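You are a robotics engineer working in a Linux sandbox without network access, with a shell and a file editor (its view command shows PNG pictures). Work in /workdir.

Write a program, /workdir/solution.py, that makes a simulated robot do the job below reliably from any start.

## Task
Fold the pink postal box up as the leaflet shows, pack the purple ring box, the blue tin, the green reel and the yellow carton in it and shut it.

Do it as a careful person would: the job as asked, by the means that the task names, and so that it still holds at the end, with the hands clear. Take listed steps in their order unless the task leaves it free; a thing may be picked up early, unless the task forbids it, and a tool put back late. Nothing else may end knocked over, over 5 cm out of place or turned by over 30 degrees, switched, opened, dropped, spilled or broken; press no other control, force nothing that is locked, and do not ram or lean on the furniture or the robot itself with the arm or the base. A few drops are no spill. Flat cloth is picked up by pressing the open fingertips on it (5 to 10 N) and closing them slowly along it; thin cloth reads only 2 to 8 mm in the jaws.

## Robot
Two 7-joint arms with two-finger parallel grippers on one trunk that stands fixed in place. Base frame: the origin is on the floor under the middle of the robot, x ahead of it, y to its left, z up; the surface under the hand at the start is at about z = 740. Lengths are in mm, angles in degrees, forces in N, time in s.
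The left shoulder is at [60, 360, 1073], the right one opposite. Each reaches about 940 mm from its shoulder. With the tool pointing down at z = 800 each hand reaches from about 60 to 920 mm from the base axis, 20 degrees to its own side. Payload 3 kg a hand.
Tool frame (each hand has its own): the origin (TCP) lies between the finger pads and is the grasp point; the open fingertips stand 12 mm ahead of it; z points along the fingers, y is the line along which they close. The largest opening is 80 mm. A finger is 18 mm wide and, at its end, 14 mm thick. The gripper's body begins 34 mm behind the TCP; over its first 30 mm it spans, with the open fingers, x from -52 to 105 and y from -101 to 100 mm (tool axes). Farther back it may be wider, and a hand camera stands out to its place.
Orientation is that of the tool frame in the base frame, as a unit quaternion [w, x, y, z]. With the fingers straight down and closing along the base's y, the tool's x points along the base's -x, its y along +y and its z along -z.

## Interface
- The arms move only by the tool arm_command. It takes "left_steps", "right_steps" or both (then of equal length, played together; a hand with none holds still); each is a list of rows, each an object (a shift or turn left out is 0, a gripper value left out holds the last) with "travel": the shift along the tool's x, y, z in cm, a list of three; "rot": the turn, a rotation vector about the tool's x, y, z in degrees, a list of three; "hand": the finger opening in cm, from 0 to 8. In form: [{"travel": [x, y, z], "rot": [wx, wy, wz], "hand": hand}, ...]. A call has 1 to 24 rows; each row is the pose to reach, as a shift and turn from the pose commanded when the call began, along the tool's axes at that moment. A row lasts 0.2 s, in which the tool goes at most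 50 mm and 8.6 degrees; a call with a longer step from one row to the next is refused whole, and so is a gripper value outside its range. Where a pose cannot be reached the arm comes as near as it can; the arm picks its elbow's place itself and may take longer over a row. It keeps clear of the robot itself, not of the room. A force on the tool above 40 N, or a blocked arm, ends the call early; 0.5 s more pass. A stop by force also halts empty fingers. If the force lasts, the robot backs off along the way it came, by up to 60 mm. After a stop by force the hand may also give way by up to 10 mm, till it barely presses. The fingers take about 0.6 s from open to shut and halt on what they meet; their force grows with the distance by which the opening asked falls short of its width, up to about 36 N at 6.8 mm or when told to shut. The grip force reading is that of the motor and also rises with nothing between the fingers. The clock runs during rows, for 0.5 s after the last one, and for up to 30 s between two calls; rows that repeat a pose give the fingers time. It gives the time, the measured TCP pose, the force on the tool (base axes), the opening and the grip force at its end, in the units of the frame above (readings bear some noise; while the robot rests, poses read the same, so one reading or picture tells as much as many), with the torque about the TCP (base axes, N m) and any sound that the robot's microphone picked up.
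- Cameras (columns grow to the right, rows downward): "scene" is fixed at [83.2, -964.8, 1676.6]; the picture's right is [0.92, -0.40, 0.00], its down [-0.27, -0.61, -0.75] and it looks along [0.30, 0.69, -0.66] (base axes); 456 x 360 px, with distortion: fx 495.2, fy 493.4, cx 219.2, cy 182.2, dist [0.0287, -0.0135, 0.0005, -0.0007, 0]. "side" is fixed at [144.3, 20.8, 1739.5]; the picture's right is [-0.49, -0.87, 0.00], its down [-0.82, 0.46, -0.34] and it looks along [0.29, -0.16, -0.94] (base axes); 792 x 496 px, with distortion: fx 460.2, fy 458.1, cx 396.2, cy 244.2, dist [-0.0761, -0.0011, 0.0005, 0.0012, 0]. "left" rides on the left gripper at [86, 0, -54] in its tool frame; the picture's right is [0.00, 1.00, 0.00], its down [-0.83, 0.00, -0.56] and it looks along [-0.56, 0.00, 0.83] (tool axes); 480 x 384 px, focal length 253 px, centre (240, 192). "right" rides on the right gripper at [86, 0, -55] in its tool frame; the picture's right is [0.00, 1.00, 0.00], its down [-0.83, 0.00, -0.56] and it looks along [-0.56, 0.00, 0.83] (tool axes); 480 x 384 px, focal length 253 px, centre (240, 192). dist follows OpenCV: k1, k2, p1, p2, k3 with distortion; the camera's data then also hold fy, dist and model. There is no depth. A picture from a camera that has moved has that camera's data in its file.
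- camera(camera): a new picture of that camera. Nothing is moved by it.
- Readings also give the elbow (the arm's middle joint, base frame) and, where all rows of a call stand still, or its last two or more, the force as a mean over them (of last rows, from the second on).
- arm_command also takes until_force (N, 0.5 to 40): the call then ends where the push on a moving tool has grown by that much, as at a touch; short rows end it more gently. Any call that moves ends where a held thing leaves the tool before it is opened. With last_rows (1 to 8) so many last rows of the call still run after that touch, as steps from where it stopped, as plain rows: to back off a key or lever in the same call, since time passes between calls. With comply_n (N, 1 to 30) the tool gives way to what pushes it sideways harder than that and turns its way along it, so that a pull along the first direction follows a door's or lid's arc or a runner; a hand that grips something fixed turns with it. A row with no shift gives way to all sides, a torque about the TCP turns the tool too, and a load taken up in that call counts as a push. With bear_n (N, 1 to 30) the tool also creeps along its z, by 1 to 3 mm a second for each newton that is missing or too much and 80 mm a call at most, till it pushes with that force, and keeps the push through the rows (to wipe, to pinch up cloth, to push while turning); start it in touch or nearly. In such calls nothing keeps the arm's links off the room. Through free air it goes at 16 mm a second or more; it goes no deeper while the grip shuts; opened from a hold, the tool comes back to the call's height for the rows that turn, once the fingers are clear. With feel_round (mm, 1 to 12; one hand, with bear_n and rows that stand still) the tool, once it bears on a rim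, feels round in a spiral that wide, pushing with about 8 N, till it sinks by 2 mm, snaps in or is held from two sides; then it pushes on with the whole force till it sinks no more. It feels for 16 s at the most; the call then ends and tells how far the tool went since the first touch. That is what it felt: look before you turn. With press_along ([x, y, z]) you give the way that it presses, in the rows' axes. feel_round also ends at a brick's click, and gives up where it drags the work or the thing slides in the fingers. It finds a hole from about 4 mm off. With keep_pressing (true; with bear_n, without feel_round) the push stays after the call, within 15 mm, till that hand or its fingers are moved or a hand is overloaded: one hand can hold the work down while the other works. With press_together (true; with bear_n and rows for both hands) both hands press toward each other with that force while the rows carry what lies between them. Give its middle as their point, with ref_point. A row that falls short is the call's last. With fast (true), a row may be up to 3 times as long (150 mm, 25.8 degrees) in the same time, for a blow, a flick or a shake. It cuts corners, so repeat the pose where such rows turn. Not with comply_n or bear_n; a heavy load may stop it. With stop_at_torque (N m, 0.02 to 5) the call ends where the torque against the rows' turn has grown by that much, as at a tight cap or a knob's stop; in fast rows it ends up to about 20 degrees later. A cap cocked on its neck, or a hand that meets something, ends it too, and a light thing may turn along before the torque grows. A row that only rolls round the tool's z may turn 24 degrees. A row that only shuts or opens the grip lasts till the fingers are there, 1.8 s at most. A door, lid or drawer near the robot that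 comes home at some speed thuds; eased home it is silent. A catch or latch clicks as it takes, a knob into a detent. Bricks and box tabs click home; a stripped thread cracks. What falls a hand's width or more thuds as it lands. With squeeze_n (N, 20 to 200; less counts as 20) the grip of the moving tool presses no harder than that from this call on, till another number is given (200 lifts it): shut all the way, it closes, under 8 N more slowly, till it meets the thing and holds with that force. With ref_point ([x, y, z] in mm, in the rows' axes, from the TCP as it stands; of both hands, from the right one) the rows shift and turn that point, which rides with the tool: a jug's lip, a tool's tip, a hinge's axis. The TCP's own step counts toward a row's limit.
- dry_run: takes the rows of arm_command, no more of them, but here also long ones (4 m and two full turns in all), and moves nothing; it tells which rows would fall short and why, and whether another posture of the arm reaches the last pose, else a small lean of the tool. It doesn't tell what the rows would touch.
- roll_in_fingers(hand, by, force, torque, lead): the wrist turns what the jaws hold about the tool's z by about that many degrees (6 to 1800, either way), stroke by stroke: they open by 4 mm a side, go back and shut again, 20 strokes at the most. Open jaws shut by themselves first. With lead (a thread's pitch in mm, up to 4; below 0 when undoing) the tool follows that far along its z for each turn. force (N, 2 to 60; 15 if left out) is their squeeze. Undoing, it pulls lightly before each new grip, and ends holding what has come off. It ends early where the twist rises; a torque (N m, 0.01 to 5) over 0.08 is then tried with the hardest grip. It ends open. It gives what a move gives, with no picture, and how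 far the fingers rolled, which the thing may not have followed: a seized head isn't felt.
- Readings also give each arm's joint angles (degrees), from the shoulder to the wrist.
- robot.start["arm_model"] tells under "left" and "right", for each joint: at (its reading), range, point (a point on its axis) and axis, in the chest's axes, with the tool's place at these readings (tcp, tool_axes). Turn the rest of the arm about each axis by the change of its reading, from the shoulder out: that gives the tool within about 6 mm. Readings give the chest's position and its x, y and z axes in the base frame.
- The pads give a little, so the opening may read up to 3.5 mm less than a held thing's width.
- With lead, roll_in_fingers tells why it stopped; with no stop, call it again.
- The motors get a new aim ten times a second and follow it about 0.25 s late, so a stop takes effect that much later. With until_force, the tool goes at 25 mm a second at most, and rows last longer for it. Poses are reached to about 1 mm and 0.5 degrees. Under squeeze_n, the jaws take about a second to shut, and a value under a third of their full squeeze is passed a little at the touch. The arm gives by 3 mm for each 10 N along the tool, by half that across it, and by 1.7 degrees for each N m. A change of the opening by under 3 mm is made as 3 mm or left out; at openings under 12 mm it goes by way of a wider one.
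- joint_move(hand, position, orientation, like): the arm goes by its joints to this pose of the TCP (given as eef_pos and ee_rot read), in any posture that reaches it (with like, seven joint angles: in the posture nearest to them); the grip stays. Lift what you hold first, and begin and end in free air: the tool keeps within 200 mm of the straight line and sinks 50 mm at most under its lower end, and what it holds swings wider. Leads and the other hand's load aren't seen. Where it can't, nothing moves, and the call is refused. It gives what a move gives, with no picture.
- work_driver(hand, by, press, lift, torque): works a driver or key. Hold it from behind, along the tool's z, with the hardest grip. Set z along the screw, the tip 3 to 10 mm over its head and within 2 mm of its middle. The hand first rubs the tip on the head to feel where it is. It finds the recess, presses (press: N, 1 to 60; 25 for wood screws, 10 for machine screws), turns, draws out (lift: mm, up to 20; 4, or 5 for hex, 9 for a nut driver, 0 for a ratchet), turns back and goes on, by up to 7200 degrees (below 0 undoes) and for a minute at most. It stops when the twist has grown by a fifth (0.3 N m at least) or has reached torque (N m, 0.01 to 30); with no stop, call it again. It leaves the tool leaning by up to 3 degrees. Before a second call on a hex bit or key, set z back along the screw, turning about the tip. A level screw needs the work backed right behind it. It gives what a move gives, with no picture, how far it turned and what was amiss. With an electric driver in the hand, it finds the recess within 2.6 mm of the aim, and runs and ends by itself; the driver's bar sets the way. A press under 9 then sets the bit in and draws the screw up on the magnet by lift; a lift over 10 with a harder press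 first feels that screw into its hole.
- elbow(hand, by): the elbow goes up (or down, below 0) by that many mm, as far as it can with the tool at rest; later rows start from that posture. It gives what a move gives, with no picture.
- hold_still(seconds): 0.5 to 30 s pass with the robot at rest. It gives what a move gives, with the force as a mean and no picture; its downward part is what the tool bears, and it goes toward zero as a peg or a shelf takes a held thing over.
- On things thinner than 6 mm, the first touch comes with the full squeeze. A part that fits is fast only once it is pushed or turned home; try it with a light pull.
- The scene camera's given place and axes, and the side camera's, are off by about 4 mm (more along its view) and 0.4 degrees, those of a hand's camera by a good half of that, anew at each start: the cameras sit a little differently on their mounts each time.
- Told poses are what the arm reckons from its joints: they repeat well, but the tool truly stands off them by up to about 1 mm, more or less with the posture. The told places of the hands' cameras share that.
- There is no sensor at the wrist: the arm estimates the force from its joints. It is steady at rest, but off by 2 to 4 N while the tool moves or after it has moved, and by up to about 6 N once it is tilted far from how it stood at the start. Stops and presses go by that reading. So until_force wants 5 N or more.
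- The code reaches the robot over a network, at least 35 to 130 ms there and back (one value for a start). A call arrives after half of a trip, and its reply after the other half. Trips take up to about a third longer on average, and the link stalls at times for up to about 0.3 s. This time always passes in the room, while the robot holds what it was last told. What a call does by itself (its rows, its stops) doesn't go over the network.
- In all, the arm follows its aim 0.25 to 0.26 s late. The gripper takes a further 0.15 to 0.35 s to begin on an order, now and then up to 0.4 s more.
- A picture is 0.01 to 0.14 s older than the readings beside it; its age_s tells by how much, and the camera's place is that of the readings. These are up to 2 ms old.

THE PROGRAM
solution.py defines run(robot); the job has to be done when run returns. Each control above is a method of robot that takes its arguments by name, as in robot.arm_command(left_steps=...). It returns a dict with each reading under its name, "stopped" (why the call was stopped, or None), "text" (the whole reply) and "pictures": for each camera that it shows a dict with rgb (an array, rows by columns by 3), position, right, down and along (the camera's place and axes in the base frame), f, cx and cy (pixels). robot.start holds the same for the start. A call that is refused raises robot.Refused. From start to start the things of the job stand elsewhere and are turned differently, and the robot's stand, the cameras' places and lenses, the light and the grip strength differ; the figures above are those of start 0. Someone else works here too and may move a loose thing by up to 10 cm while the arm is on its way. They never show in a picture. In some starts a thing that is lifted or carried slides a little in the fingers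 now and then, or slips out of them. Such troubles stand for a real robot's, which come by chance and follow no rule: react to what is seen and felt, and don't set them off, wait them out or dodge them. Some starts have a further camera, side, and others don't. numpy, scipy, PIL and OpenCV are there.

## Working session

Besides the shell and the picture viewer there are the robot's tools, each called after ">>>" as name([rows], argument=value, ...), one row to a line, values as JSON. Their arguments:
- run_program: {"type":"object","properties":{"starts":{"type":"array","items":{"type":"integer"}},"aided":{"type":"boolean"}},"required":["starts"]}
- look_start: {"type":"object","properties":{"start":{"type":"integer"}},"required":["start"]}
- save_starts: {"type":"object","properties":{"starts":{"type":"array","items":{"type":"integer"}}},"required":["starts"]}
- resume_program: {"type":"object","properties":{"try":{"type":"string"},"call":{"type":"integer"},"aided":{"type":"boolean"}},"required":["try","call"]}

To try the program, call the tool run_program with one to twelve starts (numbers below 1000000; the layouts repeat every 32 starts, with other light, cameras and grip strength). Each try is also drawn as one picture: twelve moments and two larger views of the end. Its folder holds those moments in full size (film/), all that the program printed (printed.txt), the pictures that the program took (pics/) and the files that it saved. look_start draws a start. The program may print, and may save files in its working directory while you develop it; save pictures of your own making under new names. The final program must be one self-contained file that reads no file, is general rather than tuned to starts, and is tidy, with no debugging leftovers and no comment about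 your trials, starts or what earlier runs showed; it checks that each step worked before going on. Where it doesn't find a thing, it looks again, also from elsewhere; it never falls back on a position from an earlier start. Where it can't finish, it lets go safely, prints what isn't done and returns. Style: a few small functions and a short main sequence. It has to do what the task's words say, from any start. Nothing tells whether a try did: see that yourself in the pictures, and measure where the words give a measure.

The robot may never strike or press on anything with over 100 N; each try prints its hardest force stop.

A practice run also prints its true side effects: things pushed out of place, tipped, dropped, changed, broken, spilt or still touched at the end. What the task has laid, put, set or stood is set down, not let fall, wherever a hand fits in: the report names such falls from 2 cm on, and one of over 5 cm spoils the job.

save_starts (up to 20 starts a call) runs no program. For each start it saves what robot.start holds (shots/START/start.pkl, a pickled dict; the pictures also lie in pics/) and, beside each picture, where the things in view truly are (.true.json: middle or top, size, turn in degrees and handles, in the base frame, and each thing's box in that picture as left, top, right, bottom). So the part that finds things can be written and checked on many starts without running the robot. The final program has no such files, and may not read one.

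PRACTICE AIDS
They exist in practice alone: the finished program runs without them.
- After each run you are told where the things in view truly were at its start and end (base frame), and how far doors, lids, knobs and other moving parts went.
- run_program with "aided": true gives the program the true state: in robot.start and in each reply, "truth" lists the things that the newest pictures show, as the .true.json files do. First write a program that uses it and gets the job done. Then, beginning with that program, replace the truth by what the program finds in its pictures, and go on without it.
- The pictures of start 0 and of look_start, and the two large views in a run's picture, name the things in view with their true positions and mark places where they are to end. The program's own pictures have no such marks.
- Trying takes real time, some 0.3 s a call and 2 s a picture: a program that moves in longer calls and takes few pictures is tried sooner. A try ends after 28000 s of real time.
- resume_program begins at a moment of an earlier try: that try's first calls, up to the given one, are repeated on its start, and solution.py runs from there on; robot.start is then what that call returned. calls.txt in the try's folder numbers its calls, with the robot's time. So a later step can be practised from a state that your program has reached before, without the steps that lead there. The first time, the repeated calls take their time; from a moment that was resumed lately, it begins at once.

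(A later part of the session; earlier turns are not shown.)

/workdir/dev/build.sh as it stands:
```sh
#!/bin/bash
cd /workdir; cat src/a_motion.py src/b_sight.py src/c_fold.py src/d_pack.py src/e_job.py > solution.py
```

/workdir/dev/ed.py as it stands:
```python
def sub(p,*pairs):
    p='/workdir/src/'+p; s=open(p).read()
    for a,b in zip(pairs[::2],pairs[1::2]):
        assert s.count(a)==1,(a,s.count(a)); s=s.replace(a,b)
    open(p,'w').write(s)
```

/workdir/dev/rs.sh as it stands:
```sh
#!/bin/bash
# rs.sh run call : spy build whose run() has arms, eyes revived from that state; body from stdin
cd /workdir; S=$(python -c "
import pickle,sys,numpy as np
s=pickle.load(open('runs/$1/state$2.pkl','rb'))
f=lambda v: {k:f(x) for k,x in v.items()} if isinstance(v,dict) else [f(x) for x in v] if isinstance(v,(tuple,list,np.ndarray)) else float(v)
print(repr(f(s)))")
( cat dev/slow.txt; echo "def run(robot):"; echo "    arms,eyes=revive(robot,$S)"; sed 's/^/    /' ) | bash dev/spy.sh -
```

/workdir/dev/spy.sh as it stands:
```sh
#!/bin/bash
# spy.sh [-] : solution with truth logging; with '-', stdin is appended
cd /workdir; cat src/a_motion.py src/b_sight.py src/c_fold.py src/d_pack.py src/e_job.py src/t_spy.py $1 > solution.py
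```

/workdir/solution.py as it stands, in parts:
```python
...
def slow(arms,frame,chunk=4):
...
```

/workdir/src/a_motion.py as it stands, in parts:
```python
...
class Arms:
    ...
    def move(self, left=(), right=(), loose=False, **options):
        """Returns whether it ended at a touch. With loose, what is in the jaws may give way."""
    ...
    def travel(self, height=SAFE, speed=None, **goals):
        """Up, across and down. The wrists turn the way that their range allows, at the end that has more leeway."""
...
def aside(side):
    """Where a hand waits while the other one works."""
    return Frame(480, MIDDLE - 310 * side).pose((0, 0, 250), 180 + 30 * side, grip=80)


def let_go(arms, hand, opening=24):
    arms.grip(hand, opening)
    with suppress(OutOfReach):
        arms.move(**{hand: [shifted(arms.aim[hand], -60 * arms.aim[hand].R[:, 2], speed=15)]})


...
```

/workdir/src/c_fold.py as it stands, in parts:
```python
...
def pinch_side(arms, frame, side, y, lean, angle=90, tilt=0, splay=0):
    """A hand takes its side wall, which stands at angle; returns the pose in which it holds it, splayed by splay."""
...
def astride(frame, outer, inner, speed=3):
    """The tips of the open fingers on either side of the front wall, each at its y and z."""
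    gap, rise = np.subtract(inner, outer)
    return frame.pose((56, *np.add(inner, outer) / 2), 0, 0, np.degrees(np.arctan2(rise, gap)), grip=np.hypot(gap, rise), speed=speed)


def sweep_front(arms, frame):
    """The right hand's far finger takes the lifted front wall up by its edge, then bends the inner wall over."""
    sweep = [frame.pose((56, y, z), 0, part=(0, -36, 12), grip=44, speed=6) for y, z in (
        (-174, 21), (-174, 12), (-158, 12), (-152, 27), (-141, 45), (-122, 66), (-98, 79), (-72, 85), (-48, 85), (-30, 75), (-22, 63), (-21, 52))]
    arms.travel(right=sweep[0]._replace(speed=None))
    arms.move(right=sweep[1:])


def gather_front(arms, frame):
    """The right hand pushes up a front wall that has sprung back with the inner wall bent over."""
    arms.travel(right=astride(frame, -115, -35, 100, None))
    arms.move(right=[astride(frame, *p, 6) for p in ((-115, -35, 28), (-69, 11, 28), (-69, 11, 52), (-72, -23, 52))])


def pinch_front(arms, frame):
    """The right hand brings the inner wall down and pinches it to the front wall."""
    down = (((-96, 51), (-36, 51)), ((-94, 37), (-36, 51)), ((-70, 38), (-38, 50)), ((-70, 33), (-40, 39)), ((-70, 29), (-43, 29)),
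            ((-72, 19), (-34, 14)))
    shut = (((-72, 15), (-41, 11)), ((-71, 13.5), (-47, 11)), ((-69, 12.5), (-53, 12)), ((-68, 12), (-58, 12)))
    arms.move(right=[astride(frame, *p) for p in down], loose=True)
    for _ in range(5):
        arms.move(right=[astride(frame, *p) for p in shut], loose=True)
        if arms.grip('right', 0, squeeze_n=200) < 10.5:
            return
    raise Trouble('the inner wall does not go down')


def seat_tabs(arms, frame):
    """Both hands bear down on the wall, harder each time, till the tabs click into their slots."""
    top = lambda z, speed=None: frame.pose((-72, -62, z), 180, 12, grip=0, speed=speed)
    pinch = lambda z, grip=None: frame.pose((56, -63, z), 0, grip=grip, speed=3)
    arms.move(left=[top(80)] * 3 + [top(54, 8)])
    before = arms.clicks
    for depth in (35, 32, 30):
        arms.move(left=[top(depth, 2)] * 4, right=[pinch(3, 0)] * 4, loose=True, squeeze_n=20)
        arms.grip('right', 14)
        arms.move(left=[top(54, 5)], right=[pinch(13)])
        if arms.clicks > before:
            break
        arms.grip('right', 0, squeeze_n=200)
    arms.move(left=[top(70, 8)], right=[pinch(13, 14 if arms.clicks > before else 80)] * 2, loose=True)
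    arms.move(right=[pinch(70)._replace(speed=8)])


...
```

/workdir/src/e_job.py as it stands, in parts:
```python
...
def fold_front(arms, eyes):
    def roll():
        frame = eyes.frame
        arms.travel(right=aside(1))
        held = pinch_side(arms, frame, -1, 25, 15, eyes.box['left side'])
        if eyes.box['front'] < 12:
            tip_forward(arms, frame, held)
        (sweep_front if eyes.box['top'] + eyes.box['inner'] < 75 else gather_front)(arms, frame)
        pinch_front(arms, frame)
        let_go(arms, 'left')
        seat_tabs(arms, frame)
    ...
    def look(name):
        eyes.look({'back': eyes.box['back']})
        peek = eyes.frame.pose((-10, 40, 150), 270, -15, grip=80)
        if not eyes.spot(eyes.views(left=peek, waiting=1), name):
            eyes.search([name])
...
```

```bash
cd /workdir && cat src/b_sight.py; cat dev/front.txt dev/slow.txt
```

```text
# ---------------------------------------------------------------- seeing

def mirrored(half):
    return half + [(-x, y) for x, y in half[::-1]]


def blank_panels():
    """Each panel of the flat blank: its parent, a point on its hinge, the way it extends from there, its outline."""
    panels = {
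        'base': (None, (0, 66.5), -Y, mirrored([(96.5, -66.5), (96.5, 66.5)])),
        'back': (None, (0, 66.5), Y, mirrored([(95, 66.5), (95, 109.5)])),
        'lid': ('back', (0, 109.5), Y, mirrored([(93, 109.5), (93, 233)])),
        'flap': ('lid', (0, 233), Y, mirrored([(87.5, 233), (76, 268)])),
        'front': ('base', (0, -66.5), -Y, mirrored([(95, -110), (95, -66.5)])),
        'top': ('front', (0, -110), -Y, mirrored([(94, -118), (94, -108.5)])),
        'inner': ('top', (0, -116.5), -Y, mirrored([(38, -158), (38, -161), (70, -161), (70, -158), (91, -158), (93.5, -116.5)]))}
    for s, name in HAND.items():
        for part, (parent, (x, y), way, outline) in {
                'side': ('base', (96.5, 0), s * X, [(96.5, -63.5), (139.5, -63.5), (139.5, 63.5), (96.5, 63.5)]),
                'front ear': (name + ' side', (0, -63.5), -Y, [(99, -63.5), (99, -119.5), (128.5, -119.5), (138, -99), (138, -63.5)]),
                'back ear': (name + ' side', (0, 63.5), Y, [(99, 63.5), (138, 63.5), (138, 93.5), (128.5, 113.5), (99, 113.5)]),
                'wing': ('lid', (92, 0), s * X, [(92, 115), (111, 125.5), (127.5, 153), (127.5, 213), (92, 226.5)])}.items():
            panels[f'{name} {part}'] = parent, (s * x, y), way, [(s * x, y) for x, y in outline]
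    return {name: Panel(parent, np.array([*hinge, 0]), np.cross(way, Z), np.c_[outline, np.zeros(len(outline))])
            for name, (parent, hinge, way, outline) in panels.items()}


Panel = namedtuple('Panel', 'parent hinge axis outline')
PANELS = blank_panels()
FLAT = dict.fromkeys(PANELS, 0.0)
PLACE = {'x': 9, 'y': 9, 'yaw': 9}              # how far a fit may take the box
OWN_FINGERS = [np.array([(s * x + 240, y) for x, y in ((92, 257), (150, 257), (240, 335), (240, 384), (150, 384), (92, 325))])
               for s in (-1, 1)]
CELL = 2.0                                    # size of a cell of the table map
MAP = np.stack(np.meshgrid(np.arange(150, 1050, CELL), np.arange(-650, 650, CELL), TABLE), -1)[:, :, 0]


def frame_of(box):
    return Frame(box['x'], box['y'], box['yaw'])


def faces(box, eye):
    """For each panel of a box (place, yaw and hinge angles), the outline of the face that an eye sees."""
    frame = frame_of(box)
    poses, outlines = {None: (frame.R, frame.at(0, 0, 1.5))}, []
    for name, panel in PANELS.items():
        R, p = poses[panel.parent]
        folded = R @ turn(panel.axis, box[name])
        poses[name] = R, p = folded, p + (R - folded) @ panel.hinge
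        outlines.append(panel.outline @ R.T + p + 1.5 * R[:, 2] * np.sign((eye - p) @ R[:, 2]))
    return outlines


def whitened(rgb):
    """The picture scaled so that the table, the least red of the large bright surfaces, is white."""
    smooth = cv2.blur(rgb, (5, 5)).reshape(-1, 3) + 1
    bright = smooth[(smooth[:, 1] > 0.6 * np.percentile(smooth[:, 1], 95)) & (smooth.max(1) < 250)]
    if not len(bright):
        return rgb / 255
    red = bright[:, 0] / bright[:, 1]
    return rgb / np.median(bright[red < 1.1 * np.percentile(red, 15)], 0)


class View:
    """A hand camera's picture. The mount holds how far the camera is shifted and turned from its told place."""

    def __init__(self, picture, mount):
        self.told = np.array(picture['position']), np.array([picture[k] for k in ('right', 'down', 'along')])
        self.mount, self.f, self.centre = mount, picture['f'], (picture['cx'], picture['cy'])
        rgb = whitened(np.asarray(picture['rgb'], np.float32))
        self.pink = rgb[..., 0] - rgb[..., 1]
        self.clear = cv2.fillPoly(np.ones(rgb.shape[:2], np.float32), OWN_FINGERS, 0)
        self.hue, self.saturation, self.value = cv2.split(cv2.cvtColor(cv2.blur(rgb, (2, 2)), cv2.COLOR_RGB2HSV))
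        self.card = (self.saturation > 0.1) & (abs(wrap(self.hue - 350)) < 35) & (self.value > 0.15)

    @property
    def eye(self):
        return self.told[0] + self.mount[:3] @ self.told[1]

    def project(self, points):
        local = (points - self.eye) @ (turn(self.mount[3:], 1) @ self.told[1]).T
        return local[..., :2] / np.maximum(local[..., 2:], 1) * self.f + self.centre

    def ground(self, pixels):
        """Where the rays through pixels meet the table."""
        rays = np.insert((pixels - self.centre) / self.f, 2, 1, -1) @ turn(self.mount[3:], 1) @ self.told[1]
        return self.eye + rays * (TABLE - self.eye[2]) / np.minimum(rays[..., 2:], -1e-3)

    def sample(self, image, pixels):
        return cv2.remap(image.astype(np.float32), pixels.astype(np.float32), None, cv2.INTER_LINEAR)

    def on_table(self, image):
        return self.sample(image * self.clear, self.project(MAP))

    def shade(self, box):
        """The box's outline as this camera sees it against the table, in cells of the map."""
        eye = self.eye
        return [((eye + (face - eye) * (TABLE - eye[2]) / np.minimum(face[:, 2:] - eye[2], -1)) - MAP[0, 0])[:, :2] / CELL
                for face in faces(box, eye)]


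def filled(outlines, shape, origin=(0, 0)):
    mask = np.zeros(shape, np.float32)
    for outline in outlines:
        cv2.fillPoly(mask, [np.round((outline - origin) * 8).astype(np.int32)], 1, shift=3)
    return mask


def card_map(view, edge):
    """The table map: 1 where card shows, -1 where none does, 0 where it is hidden or the leaflet may stand."""
    return view.on_table(2.0 * view.card - 1) * (MAP[..., 0] < edge + DEPTH)


def locate(views, maps, box, spins):
    """The place and yaw at which the box covers the most card and the least else."""
    options = []
    for spin in spins:
        trial = {**box, 'yaw': box['yaw'] + spin}
        origin = (frame_of(trial).origin - MAP[0, 0])[:2] / CELL - 170
        score = sum(cv2.filter2D(card, -1, filled(view.shade(trial), (341, 341), origin), borderType=cv2.BORDER_CONSTANT)
                    for view, card in zip(views, maps))
        x, y, _ = MAP.reshape(-1, 3)[score.argmax()]
        options.append((score.max(), {**trial, 'x': x, 'y': y}))
    return max(options, key=lambda option: option[0])[1]


def cover(views, maps, box):
    return sum((card * filled(view.shade(box), card.shape)).sum() for view, card in zip(views, maps))


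def rim_points(view, box, reach):
    """Points on the box's outer outline, and where the card's edge really shows next to each of them."""
    outlines = [view.project(face) for face in faces(box, view.eye)]
    body, rows, first = filled(outlines, view.pink.shape), [], 0
    for outline in outlines:
        outside = -np.sign(cv2.contourArea(outline.astype(np.float32), True))
        for i, (a, b) in enumerate(zip(outline, np.roll(outline, -1, 0))):
            length = np.linalg.norm(b - a)
            rows += [(first + i, first + (i + 1) % len(outline), k, *(a + k * (b - a)), *(outside * (b - a)[::-1] * (-1, 1) / length))
                     for k in np.arange(2, min(length, 900) - 1.9, 3) / length]
        first += len(outline)
    rows = np.array(rows)
    steps = np.arange(-reach - 2, reach + 2.1, 0.5)
    across = rows[:, None, 3:5] + steps[:, None] * rows[:, None, 5:]
    on_rim = (view.sample(view.clear, across).min(1) > 0.99) & (view.sample(body, across)[:, (steps > 1.9) & (steps < 4.1)].max(1) < 0.01)
    rows, profile = rows[on_rim], view.sample(view.pink, across)[on_rim]
    inner, outer = profile[:, :-8] + profile[:, 2:-6], profile[:, 8:] + profile[:, 6:-2]
    best, each = (inner - 2 * abs(outer)).argmax(1)[:, None], np.arange(len(rows))[:, None]
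    window = profile[each, best + np.arange(9)]
    fall = np.maximum(window[:, :-1] - window[:, 1:], 0) ** 2
    offset = (fall * (steps[best + np.arange(8)] + 0.25)).sum(1) / (fall.sum(1) + 1e-9)
    found = ((inner - 2 * abs(outer))[each, best][:, 0] > 0.08)
    rows[:, 3:5] += offset[:, None] * rows[:, 5:]
    return rows[found], len(rows)


def rim_errors(view, box, rows):
    corners, k = view.project(np.vstack(faces(box, view.eye))), rows[:, 2:3]
    points = corners[rows[:, 0].astype(int)] * (1 - k) + corners[rows[:, 1].astype(int)] * k
    return ((points - rows[:, 3:5]) * rows[:, 5:]).sum(1)


def refine(views, box, play, mounts=()):
    """Fits the box's outline to the card's edges; also returns the share of the outline that lies on them."""
    start = values = np.r_[[box[key] for key in play], np.zeros(6 * len(mounts))]
    spread = np.r_[list(play.values()), [2.5, 2.5, 2.5, 0.25, 0.25, 0.25] * len(mounts)]

    def state(values):
        for mount, part in zip(mounts, values[len(play):].reshape(-1, 6)):
            mount[:] = part
        return {**box, **dict(zip(play, values))}

    for reach in (9, 6, 4, 3, 3):
        rims = [rim_points(view, state(values), reach) for view in views]
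        errors = lambda v: np.concatenate([rim_errors(view, state(v), rows) for view, (rows, _) in zip(views, rims)])
        error = errors(values)
        slope = np.array([(errors(values + step) - error) / 0.01 for step in 0.01 * np.eye(len(values))])
        change = np.zeros(len(values))
        for _ in range(5):
            weighted = slope / (1 + ((error + change @ slope) / (reach / 4)) ** 2)
            change = -np.linalg.solve(weighted @ slope.T + np.diag(spread ** -2.0), weighted @ error + (values - start) / spread ** 2)
        values = values + change
    return state(values), (abs(error + change @ slope) < 1.5).sum() / max(sum(count for _, count in rims), 200)


def fit_box(views, box, free, edge, spins):
    """The box that best explains the pictures, with the free hinges tried at every angle, and how well it does."""
    maps, expected = [card_map(view, edge) for view in views], box
    for _ in range(2):
        box = locate(views, maps, box, spins)
        box, spins = refine(views, box, PLACE)[0], (-3, 0, 3)
        for name in free:
            box = max(({**box, name: angle} for angle in (box[name], expected[name], *range(0, 121, 6))),
                      key=lambda trial: cover(views, maps, trial) - 2 * abs(trial[name] - expected[name]))
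    return refine(views, box, {**PLACE, **dict.fromkeys(free, 5)})


def front_edge(views):
    """The x at which the pale table begins."""
    shown = sum(view.on_table(view.value) for view in views) / (sum(view.on_table(1.0) for view in views) + 1e-6)
    profile = np.median(shown[abs(MAP[:, 0, 1]) < 380], 0)[:200]
    return MAP[0, 6 + np.argmax(profile[8:] - profile[:-8] + profile[8:]), 0]


def fit_thing(view, thing, pixels):
    """The place at which a thing's outline matches that of a blob, and the misfit in mm."""
    (*size, height), ways = thing.size, polar(np.arange(5, 360, 10))
    foot = np.sign(ways.T) * (np.array(size) / 2 - thing.corner) + thing.corner * ways.T
    corners = np.vstack([np.insert(foot, 2, z, 1) for z in (0, height)])
    middle, reach = view.ground(pixels.mean(0)), (pixels @ ways).max(0)
    middle += (view.eye - middle) * 0.7 * height / (view.eye[2] - TABLE)

    def errors(values):
        place = Frame(*values[:3])
        return np.r_[(view.project(corners @ place.R.T + place.origin) @ ways).max(0) + values[3] - reach, 3 * values[3]]
    fit = min((least_squares(errors, [*middle[:2], yaw, 0], loss='soft_l1') for yaw in range(0, 180, 45)), key=lambda f: f.cost)
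    return Frame(*fit.x[:3]), np.sqrt(np.mean(fit.fun ** 2) + 0.1) * np.linalg.norm(middle - view.eye) / view.f


def find_thing(view, name, edge):
    """The places in a picture at which a thing may stand, each with its misfit."""
    thing, (x, y, _) = THINGS[name], view.ground(np.indices(view.hue.shape)[::-1].T.astype(float)).T
    within = (x > edge + 4) & (x < edge + DEPTH + 90) & (abs(y) < 580) & (view.clear > 0) & ~view.card
    coloured = within & (abs(wrap(view.hue - thing.hue)) < 22) & (view.saturation > 0.2) & (view.value > 0.2)
    dark = within & (view.value < 0.55 * cv2.blur(view.value, (61, 61)))
    vivid, found = coloured & (view.saturation * view.value > 0.12), []
    for mask in (coloured | dark, coloured, cv2.morphologyEx(coloured.astype(np.uint8), cv2.MORPH_OPEN, np.ones((3, 3)))):
        _, labels = cv2.connectedComponents(cv2.morphologyEx(mask.astype(np.uint8), cv2.MORPH_CLOSE, np.ones((11, 11))))
        counts = np.bincount(labels[vivid])
        for label in 1 + np.flatnonzero(counts[1:] > 25):
            hull = cv2.convexHull(cv2.findNonZero((labels == label).astype(np.uint8)))
            if counts[label] > 0.17 * cv2.contourArea(hull):
                found.append(fit_thing(view, thing, hull[:, 0].astype(float)))
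    return found


class Eyes:
    """Keeps track of the table's edge, the box and the things with the cameras on the hands."""

    def __init__(self, arms):
        self.arms, self.mounts = arms, {hand: np.zeros(6) for hand in HAND.values()}
        self.edge, self.box, self.places = None, None, {}

    @property
    def frame(self):
        return frame_of(self.box)

    @property
    def middle(self):
        corners = np.vstack(faces(self.box, Z))
        return (corners.min(0) + corners.max(0))[:2] / 2

    def views(self, waiting=None, **poses):
        if waiting and np.linalg.norm(self.arms.aim[HAND[waiting]].p - aside(waiting).p) > 20:
            self.arms.travel(**{HAND[waiting]: aside(waiting)})
        with suppress(OutOfReach):
            self.arms.travel(**poses)
        return [View(self.arms.robot.camera(camera=hand)['pictures'][hand], self.mounts[hand]) for hand in poses]

    def pair(self, x, y, gap, height, heading, lean):
        """Views from either side of a point."""
        return self.views(**{HAND[s]: Frame(min(x, 720), y - gap * s).pose((0, 0, height), 180 + heading * s, lean, grip=80)
                             for s in HAND})

    def spot(self, views, name):
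        """Notes where a thing stands; returns whether the views show it."""
        options = [option for view in views for option in find_thing(view, name, self.edge)]
        place, misfit = min(options, key=lambda option: option[1], default=(None, 99))
        if misfit < 3.5:
            self.places[name] = place
        return misfit < 3.5

    def search(self, names):
        """Looks over the table from one place after another till the things have shown; returns the first views."""
        first = None
        for where in ((520, 0, 220, 330, 0, -22), (680, 0, 300, 300, 0, -22), (620, 0, 150, 300, 140, -10), (500, 0, 145, 240, 70, 4)):
            views = self.pair(*where)
            first, self.edge = first or views, self.edge or front_edge(views)
            names = [name for name in names if not self.spot(views, name)]
            if not names:
                return first
        raise Trouble('I cannot find the ' + ' and the '.join(names))

    def survey(self):
        views = self.search(THINGS)
        maps = [card_map(view, self.edge) for view in views]
        self.box = locate(views, maps, {**FLAT, 'x': 550, 'y': 0, 'yaw': 0}, range(0, 360, 6))
        self.look()

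    def look(self, expected=(), any_yaw=False):
        """Measures the box, and above all the hinges that are expected to have changed."""
        self.box.update(expected)
        free, near, around = [name for name in expected if name in PANELS], (-6, 0, 6), range(0, 360, 6)
        for height, spins, free in ((240, around if any_yaw else near, free), (300, around, free), (240, near, PANELS)):
            views = self.pair(*self.middle - (50, 0), 145, height, 70, 4)
            box, match = fit_box(views, self.box, free, self.edge, spins)
            if not any(box[name] for name in PANELS):
                box, match = refine(views, box, PLACE, list(self.mounts.values()))
            if match > 0.75:
                self.box = box
                return views
            if match > 0.25:
                self.box.update({key: box[key] for key in PLACE})
        raise Trouble('I cannot make out the box')

    def calibrate(self):
        """Finds how the cameras sit on the hands from views of the flat blank; returns whether they agree."""
        x, y = self.middle
        views = self.pair(x - 60, y, 150, 110, 0, 0) + self.pair(x + 40, y, 150, 260, 140, -10) + self.look()
        self.box, match = refine(views, self.box, PLACE, list(self.mounts.values()))
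        return match > 0.85
frame=eyes.frame
arms.travel(right=aside(1))
held = pinch_side(arms, frame, -1, 25, 15, eyes.box['left side'])
tip_forward(arms, frame, held)
tr=arms.travel
def travel(**k): tr(**k); slow(arms,frame,4)
arms.travel=travel
try:
    sweep_front(arms, frame)
    pinch_front(arms, frame)
except Trouble as t: print(t)
def slow(arms,frame,chunk=4):
    mv=arms.move
    def show(tag):
        r=arms.reply; arms.robot.camera(camera='right'); arms.robot.camera(camera='left'); t=truth_box(T)
        loc=lambda h:' '.join('%d'%round(v) for v in (np.array(r[h+'_eef_pos'])-frame.origin)@frame.R)
        F=lambda h:' '.join('%d'%round(v) for v in np.array(r[h+'_force'])@frame.R)
        d=(np.array([t['x'],t['y'],740])-frame.origin)@frame.R
        print('%s R %s o%.0f F %s | f%d t%d i%d ear %d %d d %.0f %.0f %.0f'%(tag,loc('right'),r['right_opening'],F('right'),t['front'],t['top'],t['inner'],t['left front ear'],t['right front ear'],d[0],d[1],wrap(t['yaw']-frame.yaw)), 'L '+loc('left')+' F '+F('left') if slow.left else '','CLICK'*('click' in r['text']))
    def move(left=(),right=(),**o):
        lists = {h: w for h, w in (('left', left), ('right', right)) if len(w)}
        rows=arms.rows([{h: w[min(i, len(w) - 1)] for h, w in lists.items()} for i in range(max(len(left), len(right)))])
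        for i in range(0,len(rows),chunk):
            try: mv(**{h:[r[h] for r in rows[i:i+chunk]] for h in lists},**o)
            finally: show('%d/%d'%(min(i+chunk,len(rows)),len(rows)))
    slow.left=False
    arms.move=move; return mv
```

```bash
cd /workdir && python - <<'E'
import sys
sys.path.insert(0,'dev')
from ed import sub
sub('c_fold.py','''    arms.move(right=sweep[1:])


def gather_front(arms, frame):
    """The right hand pushes up a front wall that has sprung back with the inner wall bent over."""
    arms.travel(right=astride(frame, -115, -35, 100, None))
    arms.move(right=[astride(frame, *p, 6) for p in ((-115, -35, 28), (-69, 11, 28), (-69, 11, 52), (-72, -23, 52))])
''','''    arms.move(right=sweep[1:])
    arms.move(right=[astride(frame, outer, (-36, 51)) for outer in ((-96, 51), (-94, 37))], loose=True)


def gather_front(arms, frame):
    """The right hand pushes up a front wall that has sprung back, its far finger riding over the inner wall."""
    arms.travel(right=astride(frame, (-170, 27), (-118, 55), None))
    arms.move(right=[astride(frame, *p, 5) for p in (((-100, 27), (-48, 55)), ((-80, 33), (-36, 54)))], loose=True)
''',
'''    down = (((-96, 51), (-36, 51)), ((-94, 37), (-36, 51)), ((-70, 38), (-38, 50)), ((-70, 33), (-40, 39)), ((-70, 29), (-43, 29)),
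            ((-72, 19), (-34, 14)))
''','''    down = (((-70, 38), (-38, 50)), ((-70, 33), (-40, 39)), ((-70, 29), (-43, 29)), ((-72, 19), (-34, 14)))
''',
"arms.move(left=[top(54, 5)], right=[pinch(13)])","arms.move(left=[top(54, 5)], right=[pinch(13)], loose=True)")
sub('e_job.py',"(sweep_front if eyes.box['top'] + eyes.box['inner'] < 75 else gather_front)(arms, frame)","(sweep_front if eyes.box['front'] < 38 else gather_front)(arms, frame)")
E
cat runs/093_start20/log.txt | tail -8; cat runs/093_start28/log.txt | tail -8; ls runs/093_start20/*.pkl runs/093_start28/*.pkl
```

```text
#107 572 -39 -90 ls79 fold_sides
#117 573 -39 -90 rs77 fold_sides
#135 572 -39 -89 ls74 lfe89 lbe88 tuck_ears
#153 573 -40 -88 ls77 rs72 rfe88 rbe89 tuck_ears
#158 572 -39 -88 rs77 tuck_ears
#187 574 -73 -86 front50 top55 inner56 fold_front
#202 576 -74 -85 front45 top50 inner62 fold_front
#217 579 -75 -83 front51 inner55 fold_front
#94 534 -41 -90 ls76 fold_sides
#104 535 -41 -90 rs79 fold_sides
#122 534 -40 -89 ls72 lfe89 lbe87 tuck_ears
#142 534 -41 -89 ls75 rs72 rfe87 rbe89 tuck_ears
#147 535 -40 -89 rs75 tuck_ears
#163 553 -40 -85 q0.83 front55/51 top90/50 inner101/1 rs79 fold_front
#178 559 -41 -83 q0.81 front42/51 top82/54 inner92/2 fold_front
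#193 563 -41 -81 q0.84 front54 top92/56 inner98/2 fold_front
runs/093_start20/joints.pkl
runs/093_start20/state107.pkl
runs/093_start20/state117.pkl
runs/093_start20/state135.pkl
runs/093_start20/state153.pkl
runs/093_start20/state158.pkl
runs/093_start20/state187.pkl
runs/093_start20/state202.pkl
runs/093_start20/state217.pkl
runs/093_start20/state53.pkl
runs/093_start20/state6.pkl
runs/093_start20/state62.pkl
runs/093_start20/state69.pkl
runs/093_start20/state79.pkl
runs/093_start20/state88.pkl
runs/093_start20/state97.pkl
runs/093_start20/views.pkl
runs/093_start28/joints.pkl
runs/093_start28/state104.pkl
runs/093_start28/state122.pkl
runs/093_start28/state142.pkl
runs/093_start28/state147.pkl
runs/093_start28/state163.pkl
runs/093_start28/state178.pkl
runs/093_start28/state193.pkl
runs/093_start28/state37.pkl
runs/093_start28/state47.pkl
runs/093_start28/state54.pkl
runs/093_start28/state6.pkl
runs/093_start28/state64.pkl
runs/093_start28/state73.pkl
runs/093_start28/state84.pkl
runs/093_start28/state94.pkl
runs/093_start28/views.pkl
```

```bash
cd /workdir && cat > dev/gather.txt <<'E'
frame=eyes.frame
arms.travel(right=aside(1))
held = pinch_side(arms, frame, -1, 25, 15, eyes.box['left side'])
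tr=arms.travel
def travel(**k): tr(**k); slow(arms,frame,5)
arms.travel=travel
try:
    gather_front(arms, frame)
    pinch_front(arms, frame)
    del arms.move, arms.travel
    let_go(arms,'left'); seat_tabs(arms,frame); print('clicks',arms.clicks)
    eyes.look({'front': 90, 'top': 85, 'inner': 95, 'left side': 89, 'right side': 89})
except Trouble as t: print(t)
E
bash dev/rs.sh 093_start20 187 < dev/gather.txt
```

```text
(no output)
```

>>> resume_program(try="093_start20", call=187, aided=true)

```text
start 20: the program ran to its end; ended at 505 s after 29 calls; force stops 1, the hardest at 49 N; side effects: postal front is still touched; postal inner is still touched; postal left side is still touched; picture: runs/104_start20/film.png
truly, at the start (base frame, mm): pink postal box middle [607.0, -99.0, 741.0], turned -95.0 degrees; purple ring box middle [691.0, 208.0, 755.0], turned 66.0 degrees; pink postal box inside top [608.0, -100.0, 743.0], turned -95.0 degrees; blue tin middle [736.0, 125.0, 751.0], turned -72.0 degrees; green reel middle [616.0, -460.0, 750.0], turned 57.0 degrees; yellow carton middle [706.0, -287.0, 751.0], turned -171.0 degrees; pink postal box right front ear middle [506.0, -209.0, 741.0], turned to -0.0 degrees (shut 90.0, open 0.0); pink postal box right side middle [596.0, -217.0, 741.0], turned to 0.0 degrees (shut 90.0, open 0.0); pink postal box front wall middle [519.0, -92.0, 741.0], turned to -0.0 degrees (shut 90.0, open 0.0); pink postal box right back ear middle [684.0, -224.0, 741.0], turned to 0.0 degrees (shut 90.0, open 0.0); pink postal box wall top middle [494.0, -90.0, 741.0], turned to -0.0 degrees (shut 90.0, open 0.0); pink postal box inner wall middle [469.0, -88.0, 741.0], turned to 0.0 degrees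 (shut 90.0, open 0.0); pink postal box left side middle [617.0, 18.0, 741.0], turned to 0.0 degrees (shut 90.0, open 0.0); pink postal box left back ear middle [704.0, 11.0, 741.0], turned to 0.0 degrees (shut 90.0, open 0.0); pink postal box left front ear middle [527.0, 26.0, 741.0], turned to -0.0 degrees (shut 90.0, open 0.0); pink postal box back wall middle [694.0, -107.0, 741.0], turned to -0.0 degrees (shut 90.0, open 0.0)
truly, at the end (base frame, mm): pink postal box middle [575.0, -74.0, 742.0], turned -85.0 degrees; pink postal box inside top [577.0, -74.0, 743.0], turned -85.0 degrees; green reel middle [616.0, -460.0, 750.0], turned 57.0 degrees; yellow carton middle [468.0, -423.0, 751.0], turned -90.0 degrees; pink postal box right front ear middle [519.0, -150.0, 764.0], turned to 90.3 degrees (shut 90.0, open 0.0); pink postal box left side middle [566.0, 22.0, 763.0], turned to 89.8 degrees (shut 90.0, open 0.0); pink postal box left back ear middle [632.0, 4.0, 763.0], turned to 87.5 degrees (shut 90.0, open 0.0); pink postal box inner wall middle [527.0, -78.0, 778.0], turned to 75.3 degrees (shut 90.0, open 0.0); pink postal box wall top middle [506.0, -80.0, 787.0], turned to 51.7 degrees (shut 90.0, open 0.0); pink postal box front wall middle [506.0, -80.0, 763.0], turned to 83.4 degrees (shut 90.0, open 0.0); pink postal box right side middle [584.0, -171.0, 763.0], turned to 87.1 degrees (shut 90.0, open 0.0); pink postal box left front ear middle [506.0, -11.0, 763.0], turned to 90.8 degrees (shut 90.0, open 0.0); pink postal box right back ear middle [645.0, -141.0, 764.0], turned to 87.9 degrees (shut 90.0, open 0.0); pink postal box back wall middle [663.0, -66.0, 742.0], turned to 0.0 degrees (shut 90.0, open 0.0); pink postal box left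 lid wing middle [738.0, 49.0, 742.0], turned to 0.5 degrees (shut 90.0, open 0.0); pink postal box lid middle [746.0, -59.0, 742.0], turned to -0.0 degrees (shut 90.0, open 0.0)
truly, parts that move: pink postal box right front ear turns from 90 (shut) to 0 (open) degrees: -0 at the start, -0 to 108.6 on the way, 90.3 at the end; pink postal box right side turns from 90 (shut) to 0 (open) degrees: 0 at the start, 0 to 92.4 on the way, 87.1 at the end; pink postal box front wall turns from 90 (shut) to 0 (open) degrees: -0 at the start, -0 to 91.3 on the way, 83.4 at the end; pink postal box right back ear turns from 90 (shut) to 0 (open) degrees: 0 at the start, 0 to 87.9 on the way, 87.9 at the end; pink postal box wall top turns from 90 (shut) to 0 (open) degrees: -0 at the start, -0 to 56 on the way, 51.7 at the end; pink postal box inner wall turns from 90 (shut) to 0 (open) degrees: 0 at the start, 0 to 100.4 on the way, 75.3 at the end; pink postal box left side turns from 90 (shut) to 0 (open) degrees: 0 at the start, 0 to 90 on the way, 89.8 at the end; pink postal box left back ear turns from 90 (shut) to 0 (open) degrees: 0 at the start, 0 to 87.5 on the way, 87.5 at the end
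5/18 R 56 -125 51 o59 F -1 0 1 | f51 t52 i58 ear 88 86 d 1 0 0  
10/18 R 56 -100 51 o59 F -2 -1 0 | f51 t52 i58 ear 88 86 d 1 0 0  
15/18 R 56 -76 53 o49 F -2 0 4 | f55 t52 i59 ear 88 93 d 1 0 0  
18/18 R 56 -64 54 o49 F -3 -2 0 | f64 t51 i57 ear 88 96 d 1 2 1  
5/13 R 56 -57 50 o31 F -1 -2 6 | f83 t56 i61 ear 89 108 d 1 2 1  
10/13 R 55 -50 47 o39 F 0 3 24 | f88 t39 i82 ear 89 107 d 1 2 1  
13/13 R 55 -46 44 o39 F 1 4 34 | f91 t31 i92 ear 102 107 d 1 2 1  
 #27 stopped in row 4 (right hand): the force on the tool passed its limit at 49 N 
5/5 R 55 -48 44 o34 F -1 0 4 | f83 t50 i76 ear 91 91 d 1 1 1  
stopped in row 4 (right hand): the force on the tool passed its limit at 49 N (the readings are from after the stop); the commanded pose is now the measured one
```

```bash
cd /workdir
bash dev/spy.sh
```

```text
(no output)
```

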